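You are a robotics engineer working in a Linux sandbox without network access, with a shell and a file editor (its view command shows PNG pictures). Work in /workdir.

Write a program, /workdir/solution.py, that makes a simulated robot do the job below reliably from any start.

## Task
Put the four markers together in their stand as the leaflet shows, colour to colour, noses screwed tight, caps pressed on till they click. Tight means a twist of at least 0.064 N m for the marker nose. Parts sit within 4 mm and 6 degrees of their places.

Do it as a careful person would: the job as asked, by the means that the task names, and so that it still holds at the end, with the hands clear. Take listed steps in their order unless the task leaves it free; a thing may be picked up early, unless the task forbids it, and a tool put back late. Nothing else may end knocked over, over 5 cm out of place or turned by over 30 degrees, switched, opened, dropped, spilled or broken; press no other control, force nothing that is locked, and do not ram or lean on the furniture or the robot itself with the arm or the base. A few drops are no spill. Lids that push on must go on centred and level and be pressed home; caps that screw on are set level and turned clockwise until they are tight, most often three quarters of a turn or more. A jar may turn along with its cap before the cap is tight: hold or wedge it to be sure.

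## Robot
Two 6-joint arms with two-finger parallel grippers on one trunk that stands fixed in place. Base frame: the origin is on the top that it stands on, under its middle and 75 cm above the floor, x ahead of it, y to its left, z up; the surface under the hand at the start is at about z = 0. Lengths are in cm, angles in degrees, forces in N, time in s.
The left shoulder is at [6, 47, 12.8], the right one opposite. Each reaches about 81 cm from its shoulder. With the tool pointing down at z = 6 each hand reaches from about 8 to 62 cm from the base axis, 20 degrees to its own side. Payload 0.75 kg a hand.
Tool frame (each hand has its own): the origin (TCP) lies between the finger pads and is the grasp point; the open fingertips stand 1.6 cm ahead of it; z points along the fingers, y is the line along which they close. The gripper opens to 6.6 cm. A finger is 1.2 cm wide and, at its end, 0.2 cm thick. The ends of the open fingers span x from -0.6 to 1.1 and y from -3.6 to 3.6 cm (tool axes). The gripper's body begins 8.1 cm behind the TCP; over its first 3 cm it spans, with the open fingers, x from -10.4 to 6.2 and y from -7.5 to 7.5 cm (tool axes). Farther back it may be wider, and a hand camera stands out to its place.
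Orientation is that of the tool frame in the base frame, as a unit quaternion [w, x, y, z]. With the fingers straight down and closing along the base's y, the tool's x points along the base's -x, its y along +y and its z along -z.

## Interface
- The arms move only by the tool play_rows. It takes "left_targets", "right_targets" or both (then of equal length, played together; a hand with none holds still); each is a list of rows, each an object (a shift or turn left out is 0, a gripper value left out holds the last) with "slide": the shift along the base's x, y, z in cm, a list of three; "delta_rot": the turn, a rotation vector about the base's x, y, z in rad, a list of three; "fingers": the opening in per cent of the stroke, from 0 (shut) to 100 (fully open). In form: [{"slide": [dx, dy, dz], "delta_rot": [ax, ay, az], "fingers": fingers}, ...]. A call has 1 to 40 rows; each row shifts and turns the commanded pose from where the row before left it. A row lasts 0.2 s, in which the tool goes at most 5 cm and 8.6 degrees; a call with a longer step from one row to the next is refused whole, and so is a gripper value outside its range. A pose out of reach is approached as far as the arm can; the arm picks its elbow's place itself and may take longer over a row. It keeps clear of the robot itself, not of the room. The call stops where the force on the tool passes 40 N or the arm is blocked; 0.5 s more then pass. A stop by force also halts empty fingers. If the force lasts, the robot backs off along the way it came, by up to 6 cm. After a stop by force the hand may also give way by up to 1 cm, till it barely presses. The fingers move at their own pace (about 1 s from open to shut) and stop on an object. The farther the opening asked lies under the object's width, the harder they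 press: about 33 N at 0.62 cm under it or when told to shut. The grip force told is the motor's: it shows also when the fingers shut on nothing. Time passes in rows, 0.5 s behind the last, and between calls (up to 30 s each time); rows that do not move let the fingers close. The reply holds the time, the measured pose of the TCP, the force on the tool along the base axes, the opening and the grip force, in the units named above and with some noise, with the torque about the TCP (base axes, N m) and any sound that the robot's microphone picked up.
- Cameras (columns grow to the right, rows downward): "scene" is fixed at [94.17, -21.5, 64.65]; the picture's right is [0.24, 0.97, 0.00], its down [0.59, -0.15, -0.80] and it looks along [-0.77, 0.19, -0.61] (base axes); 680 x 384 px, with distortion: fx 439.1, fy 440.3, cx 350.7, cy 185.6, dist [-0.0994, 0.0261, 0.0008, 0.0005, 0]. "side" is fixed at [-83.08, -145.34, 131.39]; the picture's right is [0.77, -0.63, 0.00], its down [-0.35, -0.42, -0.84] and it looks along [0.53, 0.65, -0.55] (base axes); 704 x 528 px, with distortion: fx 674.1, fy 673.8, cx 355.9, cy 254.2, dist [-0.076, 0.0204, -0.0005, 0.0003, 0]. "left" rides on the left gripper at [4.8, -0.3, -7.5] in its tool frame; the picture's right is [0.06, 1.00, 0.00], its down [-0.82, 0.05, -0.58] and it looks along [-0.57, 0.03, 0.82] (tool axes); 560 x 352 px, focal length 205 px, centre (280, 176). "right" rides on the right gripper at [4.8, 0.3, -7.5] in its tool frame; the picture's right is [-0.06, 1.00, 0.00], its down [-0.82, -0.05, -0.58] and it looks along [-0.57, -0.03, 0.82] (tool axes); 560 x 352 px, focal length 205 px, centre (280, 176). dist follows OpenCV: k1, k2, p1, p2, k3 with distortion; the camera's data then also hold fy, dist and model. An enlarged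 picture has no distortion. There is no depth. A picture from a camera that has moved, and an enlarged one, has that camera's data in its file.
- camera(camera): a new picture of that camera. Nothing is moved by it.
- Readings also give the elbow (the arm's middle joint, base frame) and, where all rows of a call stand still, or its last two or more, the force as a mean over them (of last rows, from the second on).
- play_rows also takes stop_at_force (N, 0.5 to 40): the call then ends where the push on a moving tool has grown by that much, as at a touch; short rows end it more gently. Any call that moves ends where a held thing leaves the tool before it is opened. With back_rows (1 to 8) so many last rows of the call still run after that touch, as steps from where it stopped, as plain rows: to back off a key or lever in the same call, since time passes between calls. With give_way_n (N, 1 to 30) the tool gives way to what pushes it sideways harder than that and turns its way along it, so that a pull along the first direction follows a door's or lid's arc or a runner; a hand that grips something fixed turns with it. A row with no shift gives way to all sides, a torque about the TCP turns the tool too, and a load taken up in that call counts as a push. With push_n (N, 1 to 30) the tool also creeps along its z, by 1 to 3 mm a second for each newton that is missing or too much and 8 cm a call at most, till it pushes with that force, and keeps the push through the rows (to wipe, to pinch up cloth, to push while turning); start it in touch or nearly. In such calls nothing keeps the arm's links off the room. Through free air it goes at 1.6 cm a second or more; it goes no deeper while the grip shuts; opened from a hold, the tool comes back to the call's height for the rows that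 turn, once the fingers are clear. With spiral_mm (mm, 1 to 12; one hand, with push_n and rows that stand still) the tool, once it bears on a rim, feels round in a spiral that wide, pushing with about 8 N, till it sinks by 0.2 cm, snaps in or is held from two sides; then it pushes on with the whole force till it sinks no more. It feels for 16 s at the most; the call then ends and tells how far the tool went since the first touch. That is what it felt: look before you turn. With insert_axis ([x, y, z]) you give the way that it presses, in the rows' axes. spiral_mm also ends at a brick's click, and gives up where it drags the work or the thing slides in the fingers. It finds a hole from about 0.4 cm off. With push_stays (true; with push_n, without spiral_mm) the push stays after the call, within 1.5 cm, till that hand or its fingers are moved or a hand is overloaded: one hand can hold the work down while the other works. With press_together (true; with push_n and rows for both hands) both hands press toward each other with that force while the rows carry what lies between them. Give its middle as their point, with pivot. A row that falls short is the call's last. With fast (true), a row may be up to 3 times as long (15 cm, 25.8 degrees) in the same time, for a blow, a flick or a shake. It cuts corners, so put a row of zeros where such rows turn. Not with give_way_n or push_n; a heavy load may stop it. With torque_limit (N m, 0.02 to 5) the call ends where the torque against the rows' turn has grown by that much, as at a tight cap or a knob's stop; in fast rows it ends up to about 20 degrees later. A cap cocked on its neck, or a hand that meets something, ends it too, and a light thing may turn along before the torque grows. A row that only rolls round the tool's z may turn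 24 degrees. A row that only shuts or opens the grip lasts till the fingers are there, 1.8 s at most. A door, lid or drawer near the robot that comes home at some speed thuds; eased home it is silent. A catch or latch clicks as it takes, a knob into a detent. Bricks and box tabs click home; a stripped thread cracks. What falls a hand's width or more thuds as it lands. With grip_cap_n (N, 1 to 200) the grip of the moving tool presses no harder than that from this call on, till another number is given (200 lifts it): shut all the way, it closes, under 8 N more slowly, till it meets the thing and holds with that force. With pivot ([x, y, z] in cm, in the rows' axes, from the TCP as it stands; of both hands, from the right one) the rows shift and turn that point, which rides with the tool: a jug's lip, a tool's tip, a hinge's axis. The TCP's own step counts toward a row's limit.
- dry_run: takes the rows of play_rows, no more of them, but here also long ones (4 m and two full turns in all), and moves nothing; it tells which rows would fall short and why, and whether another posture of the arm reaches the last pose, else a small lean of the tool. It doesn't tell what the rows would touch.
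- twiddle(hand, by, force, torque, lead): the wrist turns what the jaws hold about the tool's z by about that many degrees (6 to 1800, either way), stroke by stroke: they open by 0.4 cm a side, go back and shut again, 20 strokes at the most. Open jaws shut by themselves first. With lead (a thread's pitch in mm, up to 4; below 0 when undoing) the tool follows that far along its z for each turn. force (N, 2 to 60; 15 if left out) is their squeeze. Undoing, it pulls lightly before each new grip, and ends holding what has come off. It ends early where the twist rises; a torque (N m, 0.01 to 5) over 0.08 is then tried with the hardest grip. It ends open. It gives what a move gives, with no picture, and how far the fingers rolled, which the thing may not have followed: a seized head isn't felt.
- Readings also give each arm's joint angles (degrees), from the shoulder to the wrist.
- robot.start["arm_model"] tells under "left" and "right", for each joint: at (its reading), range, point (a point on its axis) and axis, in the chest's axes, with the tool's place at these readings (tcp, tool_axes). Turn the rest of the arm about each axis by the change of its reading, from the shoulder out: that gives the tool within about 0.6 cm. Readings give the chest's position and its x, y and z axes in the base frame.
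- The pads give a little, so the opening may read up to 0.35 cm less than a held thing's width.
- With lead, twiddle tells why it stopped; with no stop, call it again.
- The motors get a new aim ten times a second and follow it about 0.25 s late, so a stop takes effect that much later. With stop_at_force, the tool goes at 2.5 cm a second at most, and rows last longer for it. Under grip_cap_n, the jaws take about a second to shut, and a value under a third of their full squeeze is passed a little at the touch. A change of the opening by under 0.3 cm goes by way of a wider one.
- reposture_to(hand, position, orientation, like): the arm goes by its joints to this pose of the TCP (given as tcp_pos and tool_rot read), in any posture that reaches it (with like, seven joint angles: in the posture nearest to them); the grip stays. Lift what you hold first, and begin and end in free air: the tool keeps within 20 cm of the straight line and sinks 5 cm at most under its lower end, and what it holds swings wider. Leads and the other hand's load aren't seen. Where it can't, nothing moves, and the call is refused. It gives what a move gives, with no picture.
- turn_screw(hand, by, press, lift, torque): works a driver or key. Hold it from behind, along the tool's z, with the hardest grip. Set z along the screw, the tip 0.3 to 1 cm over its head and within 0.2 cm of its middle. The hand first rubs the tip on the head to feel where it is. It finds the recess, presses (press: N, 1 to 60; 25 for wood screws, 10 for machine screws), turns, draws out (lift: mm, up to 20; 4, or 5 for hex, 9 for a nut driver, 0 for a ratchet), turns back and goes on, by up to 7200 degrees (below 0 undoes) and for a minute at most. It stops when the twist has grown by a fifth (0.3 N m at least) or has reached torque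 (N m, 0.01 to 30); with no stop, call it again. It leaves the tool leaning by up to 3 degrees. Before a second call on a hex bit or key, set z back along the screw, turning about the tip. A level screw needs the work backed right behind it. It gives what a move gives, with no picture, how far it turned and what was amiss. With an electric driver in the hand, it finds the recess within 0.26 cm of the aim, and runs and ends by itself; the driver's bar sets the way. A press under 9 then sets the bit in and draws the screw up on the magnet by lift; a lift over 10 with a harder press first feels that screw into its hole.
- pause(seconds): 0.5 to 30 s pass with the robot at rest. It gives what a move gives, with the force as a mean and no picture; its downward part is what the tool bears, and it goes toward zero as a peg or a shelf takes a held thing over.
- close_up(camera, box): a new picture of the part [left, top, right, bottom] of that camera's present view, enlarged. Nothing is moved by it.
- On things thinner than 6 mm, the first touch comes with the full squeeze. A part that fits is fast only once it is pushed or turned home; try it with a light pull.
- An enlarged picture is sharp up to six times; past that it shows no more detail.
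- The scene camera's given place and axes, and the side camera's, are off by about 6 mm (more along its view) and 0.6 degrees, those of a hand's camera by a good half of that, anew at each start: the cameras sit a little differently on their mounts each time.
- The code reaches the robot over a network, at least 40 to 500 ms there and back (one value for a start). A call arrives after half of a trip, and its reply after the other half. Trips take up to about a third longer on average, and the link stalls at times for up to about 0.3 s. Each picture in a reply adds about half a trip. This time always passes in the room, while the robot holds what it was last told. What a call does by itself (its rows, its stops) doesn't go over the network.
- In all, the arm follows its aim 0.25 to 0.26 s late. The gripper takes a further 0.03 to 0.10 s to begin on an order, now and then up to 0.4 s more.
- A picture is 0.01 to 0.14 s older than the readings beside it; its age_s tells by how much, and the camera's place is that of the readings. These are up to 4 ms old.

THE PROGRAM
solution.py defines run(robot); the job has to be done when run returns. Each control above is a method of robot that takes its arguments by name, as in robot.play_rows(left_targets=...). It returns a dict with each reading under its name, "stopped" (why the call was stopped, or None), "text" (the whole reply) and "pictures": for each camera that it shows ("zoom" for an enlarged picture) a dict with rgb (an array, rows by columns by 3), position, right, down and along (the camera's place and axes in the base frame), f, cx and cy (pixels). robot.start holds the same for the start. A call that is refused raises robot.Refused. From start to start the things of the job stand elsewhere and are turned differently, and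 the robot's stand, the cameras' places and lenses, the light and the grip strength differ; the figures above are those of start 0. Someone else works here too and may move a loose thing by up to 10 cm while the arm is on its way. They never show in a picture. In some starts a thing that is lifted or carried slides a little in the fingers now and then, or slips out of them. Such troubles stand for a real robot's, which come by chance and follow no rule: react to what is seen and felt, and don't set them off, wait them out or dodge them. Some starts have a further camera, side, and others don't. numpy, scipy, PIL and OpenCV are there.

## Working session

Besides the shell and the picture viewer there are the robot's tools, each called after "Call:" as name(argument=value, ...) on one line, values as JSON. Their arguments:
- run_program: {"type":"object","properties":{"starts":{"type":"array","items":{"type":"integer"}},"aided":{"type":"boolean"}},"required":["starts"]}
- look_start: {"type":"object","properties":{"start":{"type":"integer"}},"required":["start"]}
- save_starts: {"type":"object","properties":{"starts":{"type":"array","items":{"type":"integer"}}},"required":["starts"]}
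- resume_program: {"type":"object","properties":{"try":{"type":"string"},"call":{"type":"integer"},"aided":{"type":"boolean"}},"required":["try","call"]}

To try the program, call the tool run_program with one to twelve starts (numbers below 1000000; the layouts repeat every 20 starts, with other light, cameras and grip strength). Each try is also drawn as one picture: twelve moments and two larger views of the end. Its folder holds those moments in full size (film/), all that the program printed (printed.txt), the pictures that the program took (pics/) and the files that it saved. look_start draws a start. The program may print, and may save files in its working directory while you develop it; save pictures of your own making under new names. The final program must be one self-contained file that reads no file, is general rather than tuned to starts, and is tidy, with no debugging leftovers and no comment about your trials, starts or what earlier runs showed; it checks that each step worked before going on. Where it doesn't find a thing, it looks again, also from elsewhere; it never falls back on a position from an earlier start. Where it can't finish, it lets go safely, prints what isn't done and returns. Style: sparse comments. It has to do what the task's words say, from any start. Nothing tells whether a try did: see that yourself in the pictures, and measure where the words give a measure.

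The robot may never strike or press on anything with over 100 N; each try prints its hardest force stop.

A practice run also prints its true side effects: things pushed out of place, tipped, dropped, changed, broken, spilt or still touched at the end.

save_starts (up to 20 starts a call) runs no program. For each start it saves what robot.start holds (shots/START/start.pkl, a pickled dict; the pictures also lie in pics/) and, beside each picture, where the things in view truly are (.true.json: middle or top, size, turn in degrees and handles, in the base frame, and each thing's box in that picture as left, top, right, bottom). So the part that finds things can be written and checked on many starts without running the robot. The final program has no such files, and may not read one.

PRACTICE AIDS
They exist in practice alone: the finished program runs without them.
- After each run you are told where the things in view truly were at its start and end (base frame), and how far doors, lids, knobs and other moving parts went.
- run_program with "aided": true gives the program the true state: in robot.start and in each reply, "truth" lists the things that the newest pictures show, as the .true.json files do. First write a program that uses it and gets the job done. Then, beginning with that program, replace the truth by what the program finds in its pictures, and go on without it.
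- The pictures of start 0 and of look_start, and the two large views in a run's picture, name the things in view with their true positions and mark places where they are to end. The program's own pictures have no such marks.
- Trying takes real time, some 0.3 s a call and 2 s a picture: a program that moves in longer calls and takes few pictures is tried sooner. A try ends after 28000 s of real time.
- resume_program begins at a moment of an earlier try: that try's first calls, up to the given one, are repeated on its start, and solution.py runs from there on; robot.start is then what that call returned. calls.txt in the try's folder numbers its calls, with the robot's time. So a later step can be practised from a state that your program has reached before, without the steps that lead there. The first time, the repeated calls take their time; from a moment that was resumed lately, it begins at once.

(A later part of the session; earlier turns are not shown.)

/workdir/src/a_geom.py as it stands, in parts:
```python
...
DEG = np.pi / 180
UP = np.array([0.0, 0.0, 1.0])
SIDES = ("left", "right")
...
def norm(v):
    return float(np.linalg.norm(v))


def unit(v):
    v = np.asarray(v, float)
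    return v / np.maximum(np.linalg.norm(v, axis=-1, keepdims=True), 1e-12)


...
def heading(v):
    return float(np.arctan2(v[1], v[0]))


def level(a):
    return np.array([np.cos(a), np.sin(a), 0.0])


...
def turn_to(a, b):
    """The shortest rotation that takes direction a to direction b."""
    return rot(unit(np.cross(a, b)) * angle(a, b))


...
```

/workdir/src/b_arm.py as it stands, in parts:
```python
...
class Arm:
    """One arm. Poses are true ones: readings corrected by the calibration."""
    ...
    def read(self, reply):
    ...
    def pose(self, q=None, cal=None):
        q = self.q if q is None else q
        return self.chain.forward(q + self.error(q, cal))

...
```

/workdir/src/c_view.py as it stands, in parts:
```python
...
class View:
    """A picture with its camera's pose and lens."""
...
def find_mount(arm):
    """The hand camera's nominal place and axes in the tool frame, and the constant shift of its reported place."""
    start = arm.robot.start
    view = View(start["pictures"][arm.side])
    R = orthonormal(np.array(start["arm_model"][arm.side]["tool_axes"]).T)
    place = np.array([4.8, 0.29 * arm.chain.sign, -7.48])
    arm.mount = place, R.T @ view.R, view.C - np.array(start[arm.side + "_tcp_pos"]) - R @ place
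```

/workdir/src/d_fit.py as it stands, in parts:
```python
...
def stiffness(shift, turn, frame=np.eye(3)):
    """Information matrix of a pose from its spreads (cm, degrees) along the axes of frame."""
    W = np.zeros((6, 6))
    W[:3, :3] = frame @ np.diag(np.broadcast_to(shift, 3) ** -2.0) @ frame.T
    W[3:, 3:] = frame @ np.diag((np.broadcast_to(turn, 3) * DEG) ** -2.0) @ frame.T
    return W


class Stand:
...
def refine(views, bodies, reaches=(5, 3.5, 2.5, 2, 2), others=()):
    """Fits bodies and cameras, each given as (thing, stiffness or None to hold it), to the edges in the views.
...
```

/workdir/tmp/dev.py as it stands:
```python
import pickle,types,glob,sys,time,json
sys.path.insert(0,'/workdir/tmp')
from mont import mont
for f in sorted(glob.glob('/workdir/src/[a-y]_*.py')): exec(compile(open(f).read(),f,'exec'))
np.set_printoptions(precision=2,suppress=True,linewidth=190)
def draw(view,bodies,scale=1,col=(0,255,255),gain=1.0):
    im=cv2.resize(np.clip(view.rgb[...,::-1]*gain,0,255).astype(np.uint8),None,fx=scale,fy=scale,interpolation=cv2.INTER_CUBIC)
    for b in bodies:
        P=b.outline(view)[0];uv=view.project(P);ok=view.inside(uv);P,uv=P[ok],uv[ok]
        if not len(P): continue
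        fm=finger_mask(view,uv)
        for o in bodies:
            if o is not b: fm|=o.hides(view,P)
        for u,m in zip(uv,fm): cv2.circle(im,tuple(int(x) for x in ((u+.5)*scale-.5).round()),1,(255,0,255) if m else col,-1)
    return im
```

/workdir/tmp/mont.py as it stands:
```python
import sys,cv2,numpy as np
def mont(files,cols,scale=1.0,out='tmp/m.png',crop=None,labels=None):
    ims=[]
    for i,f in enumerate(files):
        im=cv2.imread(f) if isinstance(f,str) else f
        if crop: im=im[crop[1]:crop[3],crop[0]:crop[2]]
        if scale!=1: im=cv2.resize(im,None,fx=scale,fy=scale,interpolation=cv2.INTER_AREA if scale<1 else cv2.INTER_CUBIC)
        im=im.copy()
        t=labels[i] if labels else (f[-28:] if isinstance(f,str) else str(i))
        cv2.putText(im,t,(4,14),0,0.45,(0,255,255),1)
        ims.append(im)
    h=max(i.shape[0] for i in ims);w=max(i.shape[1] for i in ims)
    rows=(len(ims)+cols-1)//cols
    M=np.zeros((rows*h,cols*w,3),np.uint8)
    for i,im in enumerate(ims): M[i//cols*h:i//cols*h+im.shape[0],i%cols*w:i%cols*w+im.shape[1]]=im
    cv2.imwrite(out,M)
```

View /workdir/tmp/m1.png

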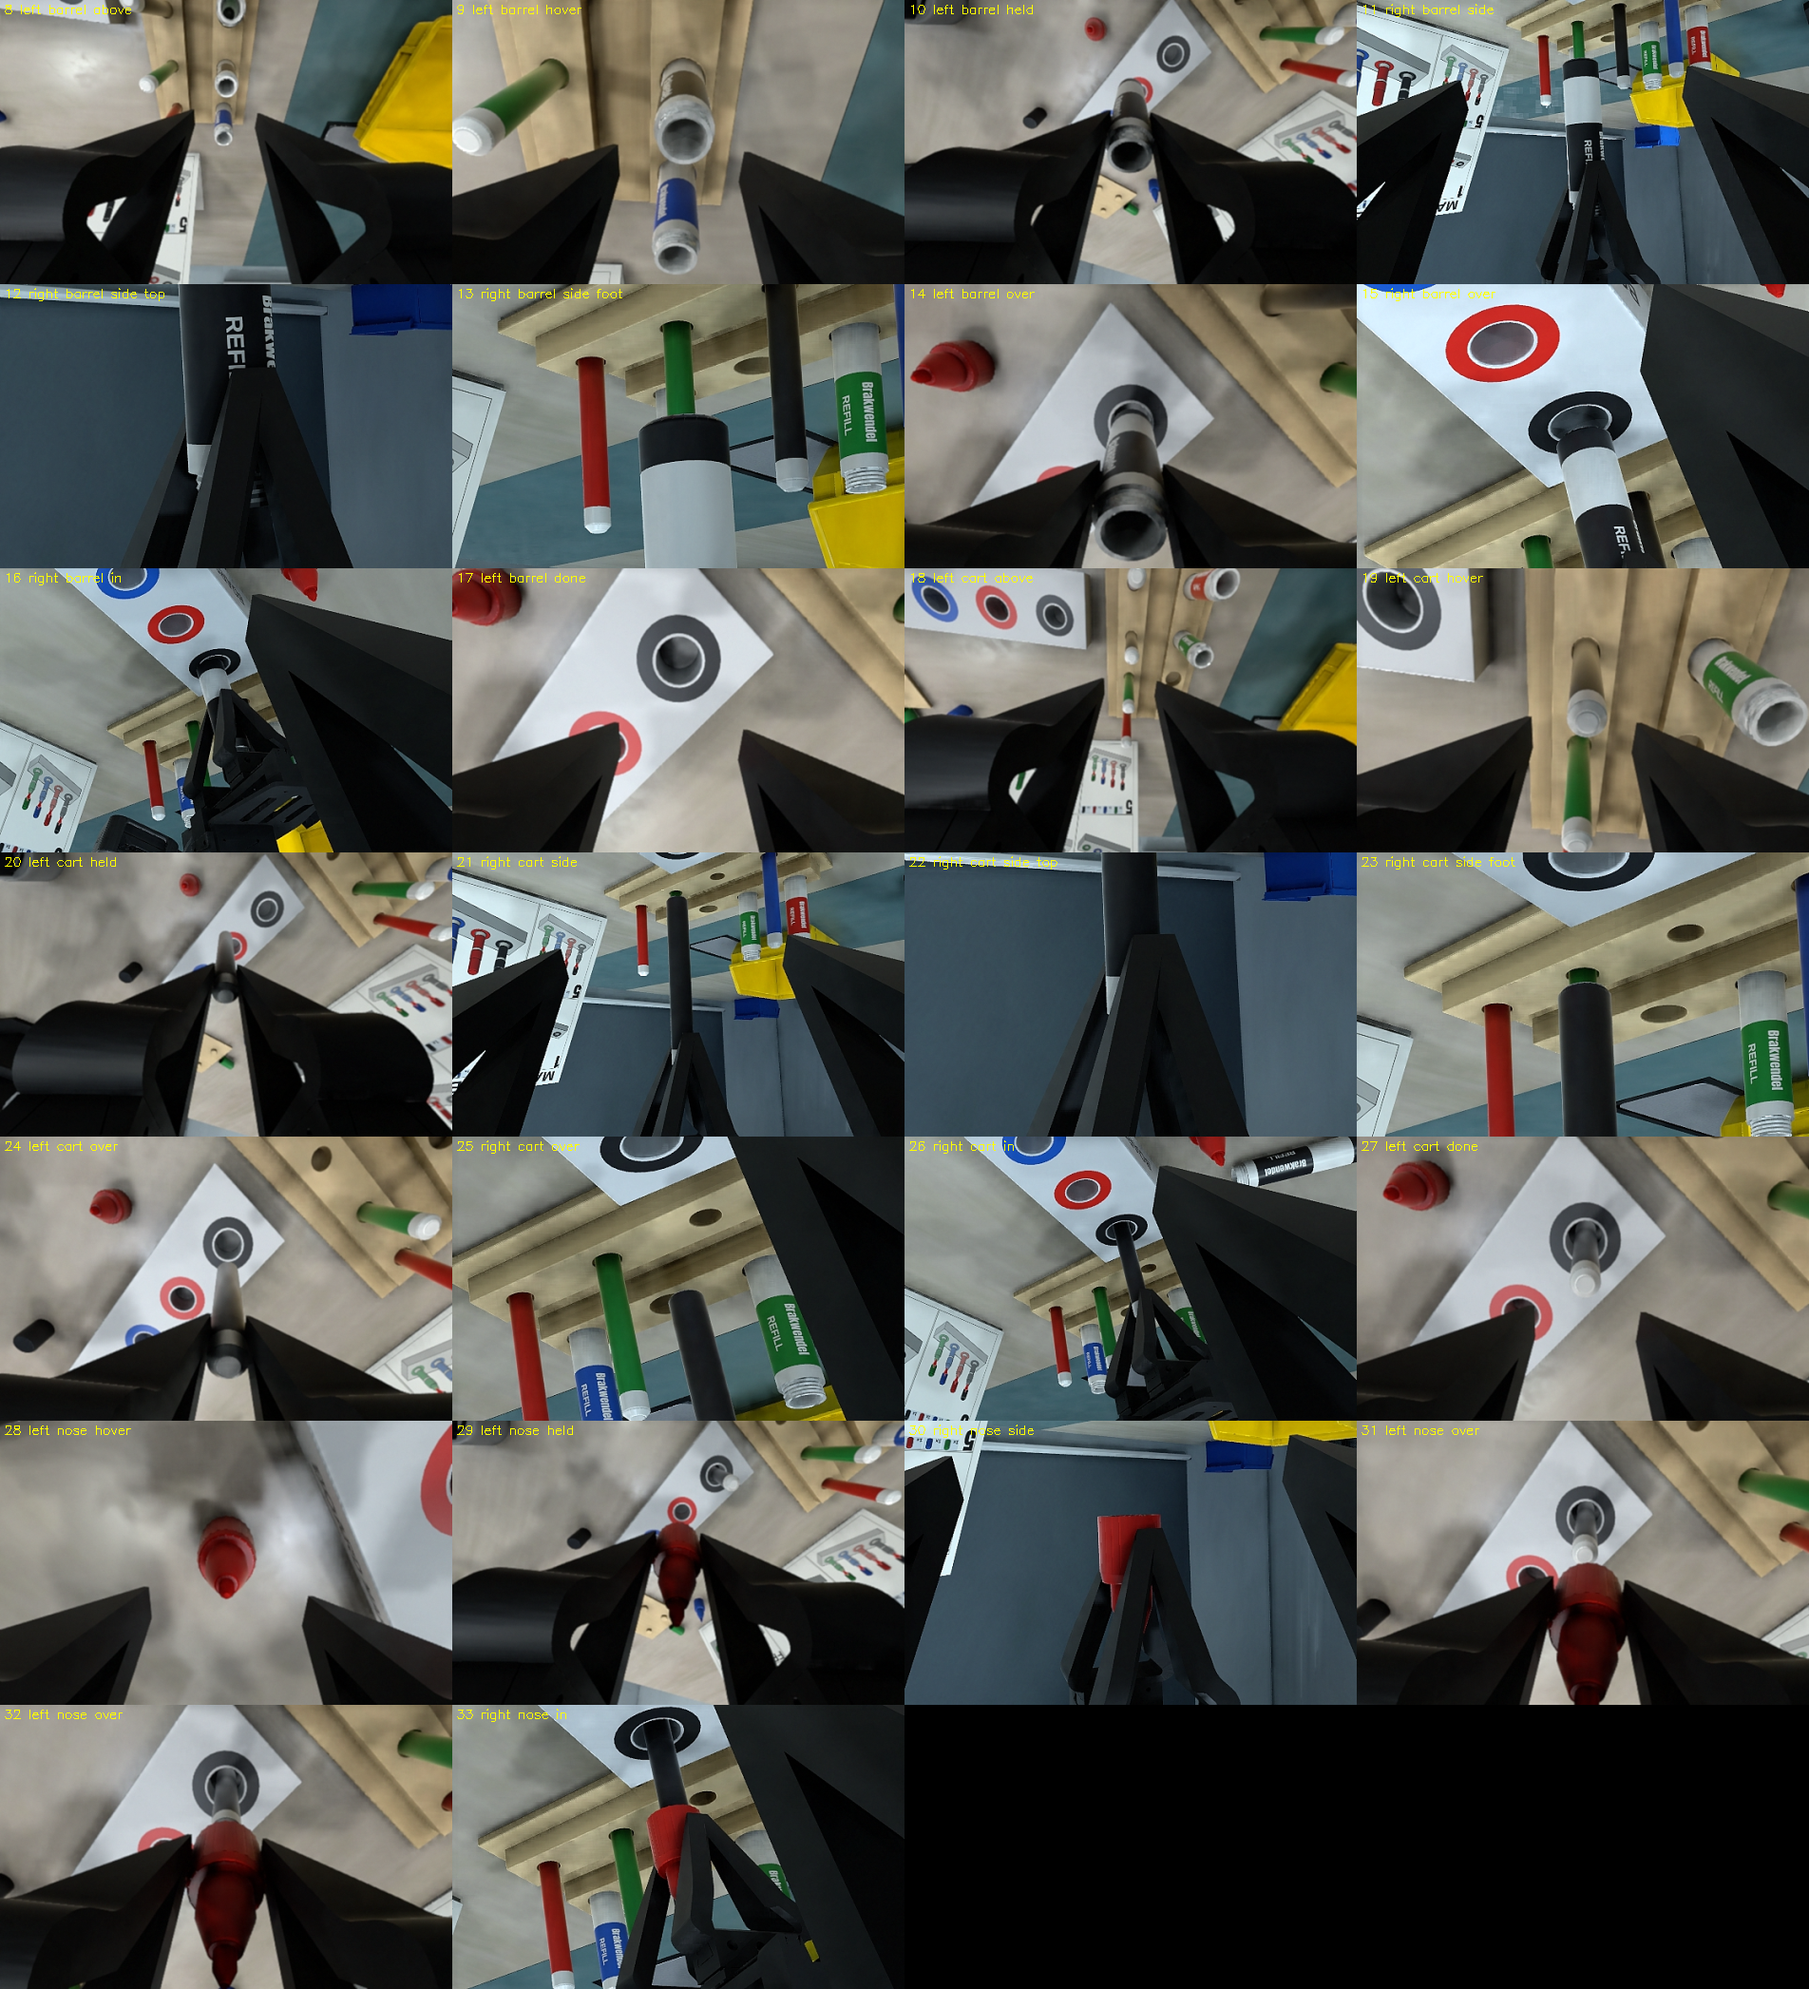

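```bash
cd /workdir
cat > src/e_part.py <<'E'


# ---------------------------------------------------------------- parts

# Outer profiles as (height, radius) from the foot up; circles seen as edges as (height, radius, radius of the wall
# that it lies on or 0 for a rim); stretches of the profile that carry the part's colour.
SHAPES = {
    "barrel": dict(profile=[(0, 1.05), (0.05, 1.11), (8.45, 1.11), (8.5, 0.95), (9.5, 0.95)],
                   circles=[(0, 1.07), (0.95, 1.11), (3.9, 1.11), (7.7, 1.11), (9.5, 0.9), (9.5, 0.72)],
                   colour=[(0.1, 0.85), (4.0, 7.6)], white=[(1.1, 3.8), (7.8, 9.5)]),
    "cartridge": dict(profile=[(0, 0.58), (0.04, 0.62), (10.3, 0.62), (10.6, 0.42)],
                      circles=[(0, 0.6), (9.5, 0.62), (10.6, 0.42)],
                      colour=[(0.1, 9.4)], white=[(9.6, 10.6)]),
    "nose": dict(profile=[(0, 1.27), (2.45, 1.27), (2.5, 0.85), (3.7, 0.85), (5.0, 0.42), (5.02, 0.3), (5.5, 0.28), (6.0, 0.1)],
                 circles=[(0, 1.27), (2.45, 1.27)], colour=[(0.1, 5.8)], white=[]),
    "cap": dict(profile=[(0, 1.15), (3.85, 1.15), (4.0, 1.0)],
                circles=[(0, 1.15), (3.92, 1.09)], colour=[(0.1, 4.0)], white=[]),
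}


class Part:
    """A solid of revolution with its foot at o and its axis along the third column of R."""

    def __init__(self, kind, colour, foot, axis=UP):
        self.kind, self.colour = kind, colour
        self.shape = SHAPES[kind]
        self.h, self.r = np.array(self.shape["profile"]).T
        self.length, self.radius = self.h[-1], self.r.max()
        self.o, self.R = np.array(foot, float), turn_to(UP, unit(axis))
        self.sunk = []

    @property
    def axis(self):
        return self.R[:, 2]

    def at(self, h):
        return self.o + np.multiply.outer(h, self.axis)

    def blocks(self, eye, P, grow):
        """Whether the solid, grown by grow, lies between the eye and each point."""
        a, d = (P - self.o) @ self.R, unit(eye - P) @ self.R
        flat = np.maximum((d[:, :2] ** 2).sum(1), 1e-6)
        nearest = -(a[:, :2] * d[:, :2]).sum(1) / flat
        half = np.sqrt(np.maximum((self.radius + grow) ** 2 - ((a[:, :2] + nearest[:, None] * d[:, :2]) ** 2).sum(1), 0) / flat)
        rate = np.where(np.abs(d[:, 2]) < 1e-4, 1e-4, d[:, 2])
        ends = np.sort([(-grow - a[:, 2]) / rate, (self.length + grow - a[:, 2]) / rate], 0)
        t0 = np.maximum(np.maximum(nearest - half, ends[0]), 0)
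        t1 = np.minimum(np.minimum(nearest + half, ends[1]), np.linalg.norm(eye - P, axis=1))
        X = a[:, None] + (t0[:, None] + (t1 - t0)[:, None] * np.linspace(0.03, 0.97, 9))[..., None] * d[:, None]
        within = np.linalg.norm(X[..., :2], axis=-1) < np.interp(X[..., 2], self.h, self.r) + grow
        return (t1 > t0) & within.any(1)

    def hides(self, view, P):
        return self.blocks(view.C, P, 0.06)

    def outline(self, view, gap=0.16):
        eye = (view.C - self.o) @ self.R
        far, toward = norm(eye[:2]), heading(eye)
        P, T, N = [], [], []
        for h0, r0, h1, r1 in zip(self.h, self.r, self.h[1:], self.r[1:]):
            slope = (r1 - r0) / (h1 - h0)
            c = (r0 + slope * (eye[2] - h0)) / max(far, 1e-6)
            if h1 - h0 < 0.25 or abs(c) >= 0.98:
                continue
            t = np.linspace(0, 1, int((h1 - h0) / gap) + 3)[1:-1, None]
            for a in toward + np.arccos(c) * np.array([-1, 1]):
                P.append((r0 + t * (r1 - r0)) * level(a) + (h0 + t * (h1 - h0)) * UP)
                T.append(np.tile(unit(slope * level(a) + UP), (len(t), 1)))
                N.append(np.tile(level(a), (len(t), 1)))
        for h, r in self.shape["circles"]:
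            n = int(2 * np.pi * r / gap)
            a = toward + np.arange(n) * 2 * np.pi / n
            out = np.c_[np.cos(a), np.sin(a), 0 * a]
            P.append(r * out + h * UP)
            T.append(np.cross(UP, out))
            N.append(out)
        P, T, N = np.vstack(P), np.vstack(T), np.vstack(N)
        keep = np.ones(len(P), bool)
        for h0, h1 in self.sunk:
            keep &= (P[:, 2] < h0) | (P[:, 2] > h1)
        P, T, N = self.o + P[keep] @ self.R.T, T[keep] @ self.R.T, N[keep] @ self.R.T
        keep = ~self.blocks(view.C, P, -0.03)
        return P[keep], T[keep], N[keep], np.zeros(keep.sum())
E
cat >> tmp/dev.py <<'E'
def load(run):
    start,log,st=pickle.load(open(f'/workdir/runs/{run}/log.pkl','rb'));rb=types.SimpleNamespace(start=start)
    A={s:Arm(rb,s) for s in SIDES}
    for a in A.values(): find_mount(a)
    stand=None
    if st: stand=Stand(st[0],0);stand.o,stand.R=st
    def view(i):
        e=log[i]
        for k,a in A.items(): a.cal=e['cals'][k];a.read(e['reply'][k])
        return View(e['pic'],A.get(e['side']))
    return A,stand,view,log
E
cat > tmp/t3.py <<'E'
exec(open('tmp/dev.py').read())
A,st,view,log=load('006_start0');ims=[]
for kind,idx,z in(('barrel',(11,13),7.68),('cartridge',(21,23),9.87),('nose',(30,),2.0)):
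    V=[view(i) for i in idx];p,R=A['left'].pose();b=Part(kind,'black',p+z*R[:,2],-R[:,2])
    b.sunk=[(z-1.7,20)] if kind!='nose' else []
    print(refine([(V[0],None)],[(b,stiffness(.5,3))],(25,20,14,10,6,4,3,2))[:2],(b.o-p)@R,b.axis@R/DEG)
    if len(V)>1: print(refine([(V[1],None)],[(b,stiffness(.1,.3))],(8,6,4,3,2))[:2],(b.o-p)@R,b.axis@R/DEG)
    b.sunk=[]
    for v in V: ims.append(draw(v,[b],3,gain=1.6)[:,400:1100])
v=view(13);b=Part('barrel','g',[31.1,29,.8]);c=Part('cartridge','r',[42.7,22,.8])
for x in(b,c): x.sunk=[(-1,2.2)];print(refine([(v,None)],[(x,stiffness(.5,1))],(20,14,10,6,4,3,2))[:2],x.o,x.axis)
im=draw(v,[b,c],3,gain=1.6);ims.append(np.hstack([im[:,380:680],im[:,1280:]]))
mont(ims,3,.9,'tmp/m1.png')
E
python3 tmp/t3.py
```

```text
([np.float64(0.8811188811188811)], [143]) [-0.09 -0.4   7.5 ] [ -0.23  -3.63 -57.18]
([np.float64(0.7471264367816092)], [87]) [-0.11 -0.43  7.49] [ -0.26  -3.67 -57.18]
([np.float64(1.0)], [117]) [-0.17 -0.5   9.68] [  0.37  -1.64 -57.27]
([np.float64(0.5964912280701754)], [57]) [-0.25 -0.6   9.64] [  0.22  -1.66 -57.27]
([np.float64(0.6012658227848101)], [158]) [-0.14 -0.51  1.98] [ -0.63  -1.03 -57.28]
([np.float64(0.6570048309178744)], [207]) [30.97 29.15  0.9 ] [-0.02 -0.05  1.  ]
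([np.float64(0.9136690647482014)], [139]) [41.16 20.62  1.19] [-0.02 -0.02  1.  ]
```

View /workdir/tmp/m1.png

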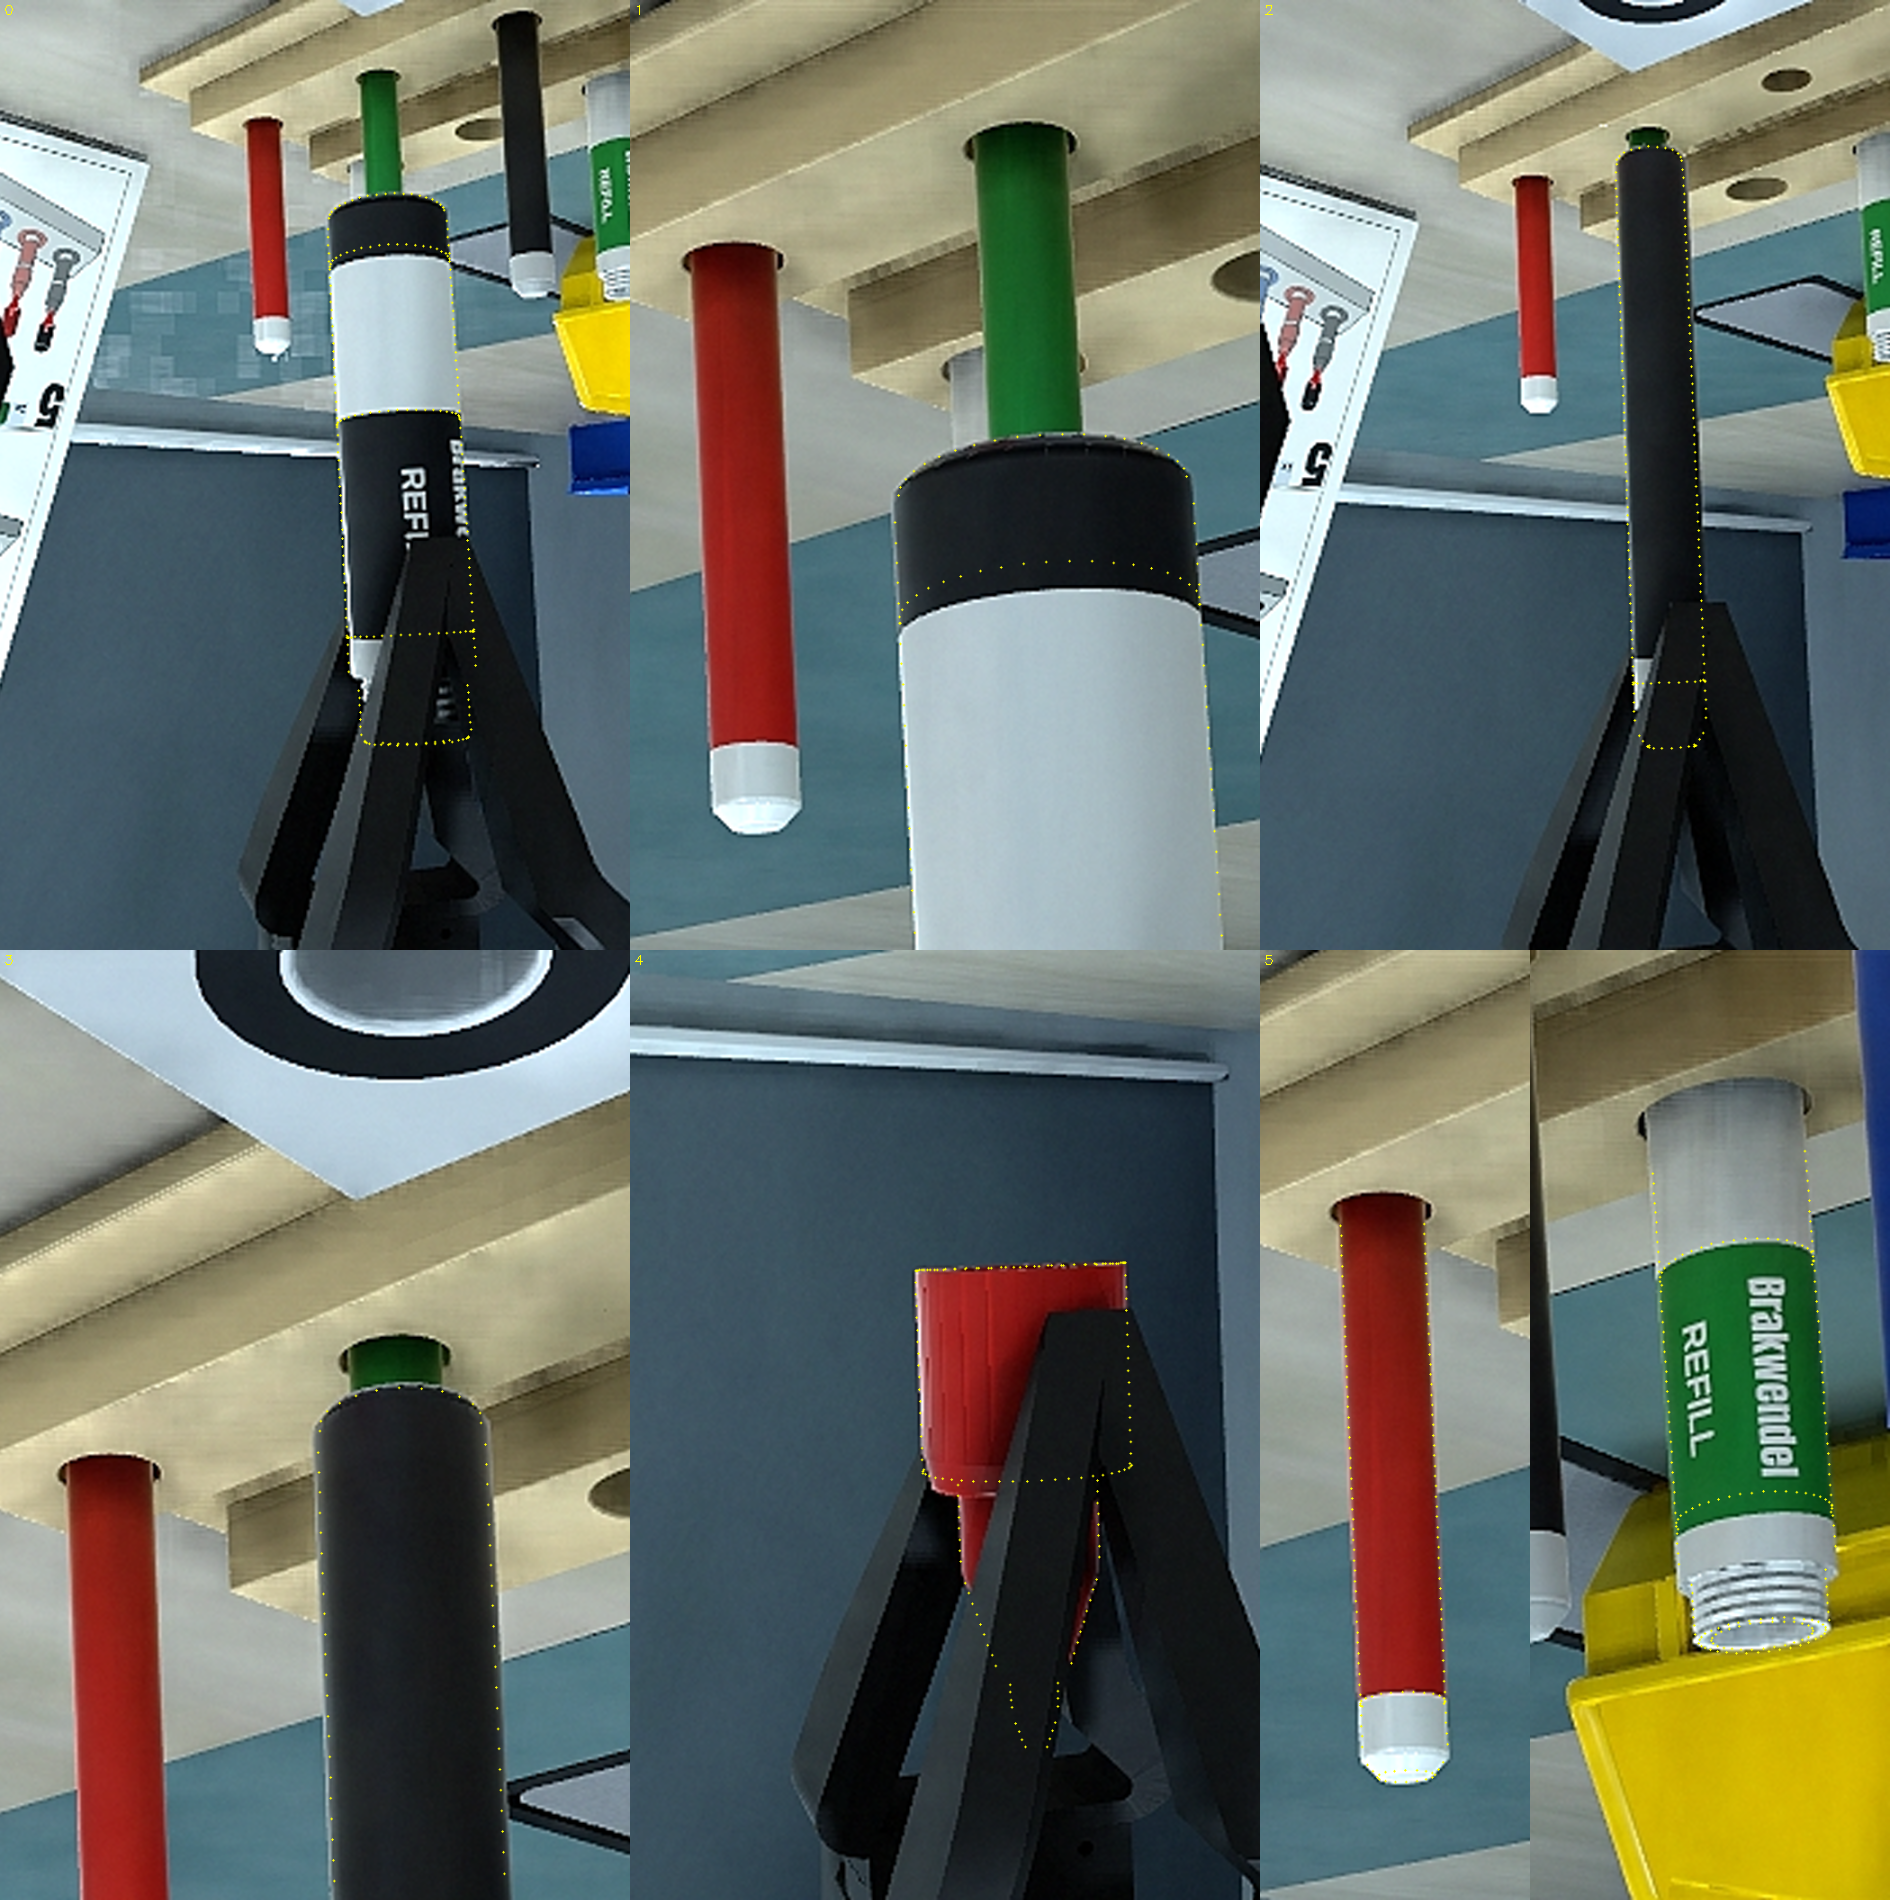

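```bash
cd /workdir; ls; ls src exp tmp runs; wc -l src/*.py exp/*.py; cat build.sh
```

```text
__pycache__
build.sh
exp
pics
runs
shots
solution.py
src
start0
tmp
exp:
common.py
e1.py

runs:
002_start6
003_start6
004_start0
004_start5
004_start7
005_start0
005_start7
006_start0

src:
a_geom.py
b_arm.py
c_view.py
d_fit.py
e_part.py

tmp:
004_start0.png
004_start5.png
004_start7.png
ba.py
dev.py
em.py
fr.py
kin.py
m1.png
m2.png
main.py
mont.py
pnp.pkl
pnp.py
pnp2.pkl
show.py
t1.py
t2.py
t3.py
truths.py
  145 src/a_geom.py
  161 src/b_arm.py
   76 src/c_view.py
  199 src/d_fit.py
   83 src/e_part.py
   42 exp/common.py
   48 exp/e1.py
  754 total
#!/bin/bash
cd /workdir; cat src/[a-y]_*.py ${1:-src/z_main.py} > solution.py; python3 -m py_compile solution.py
```

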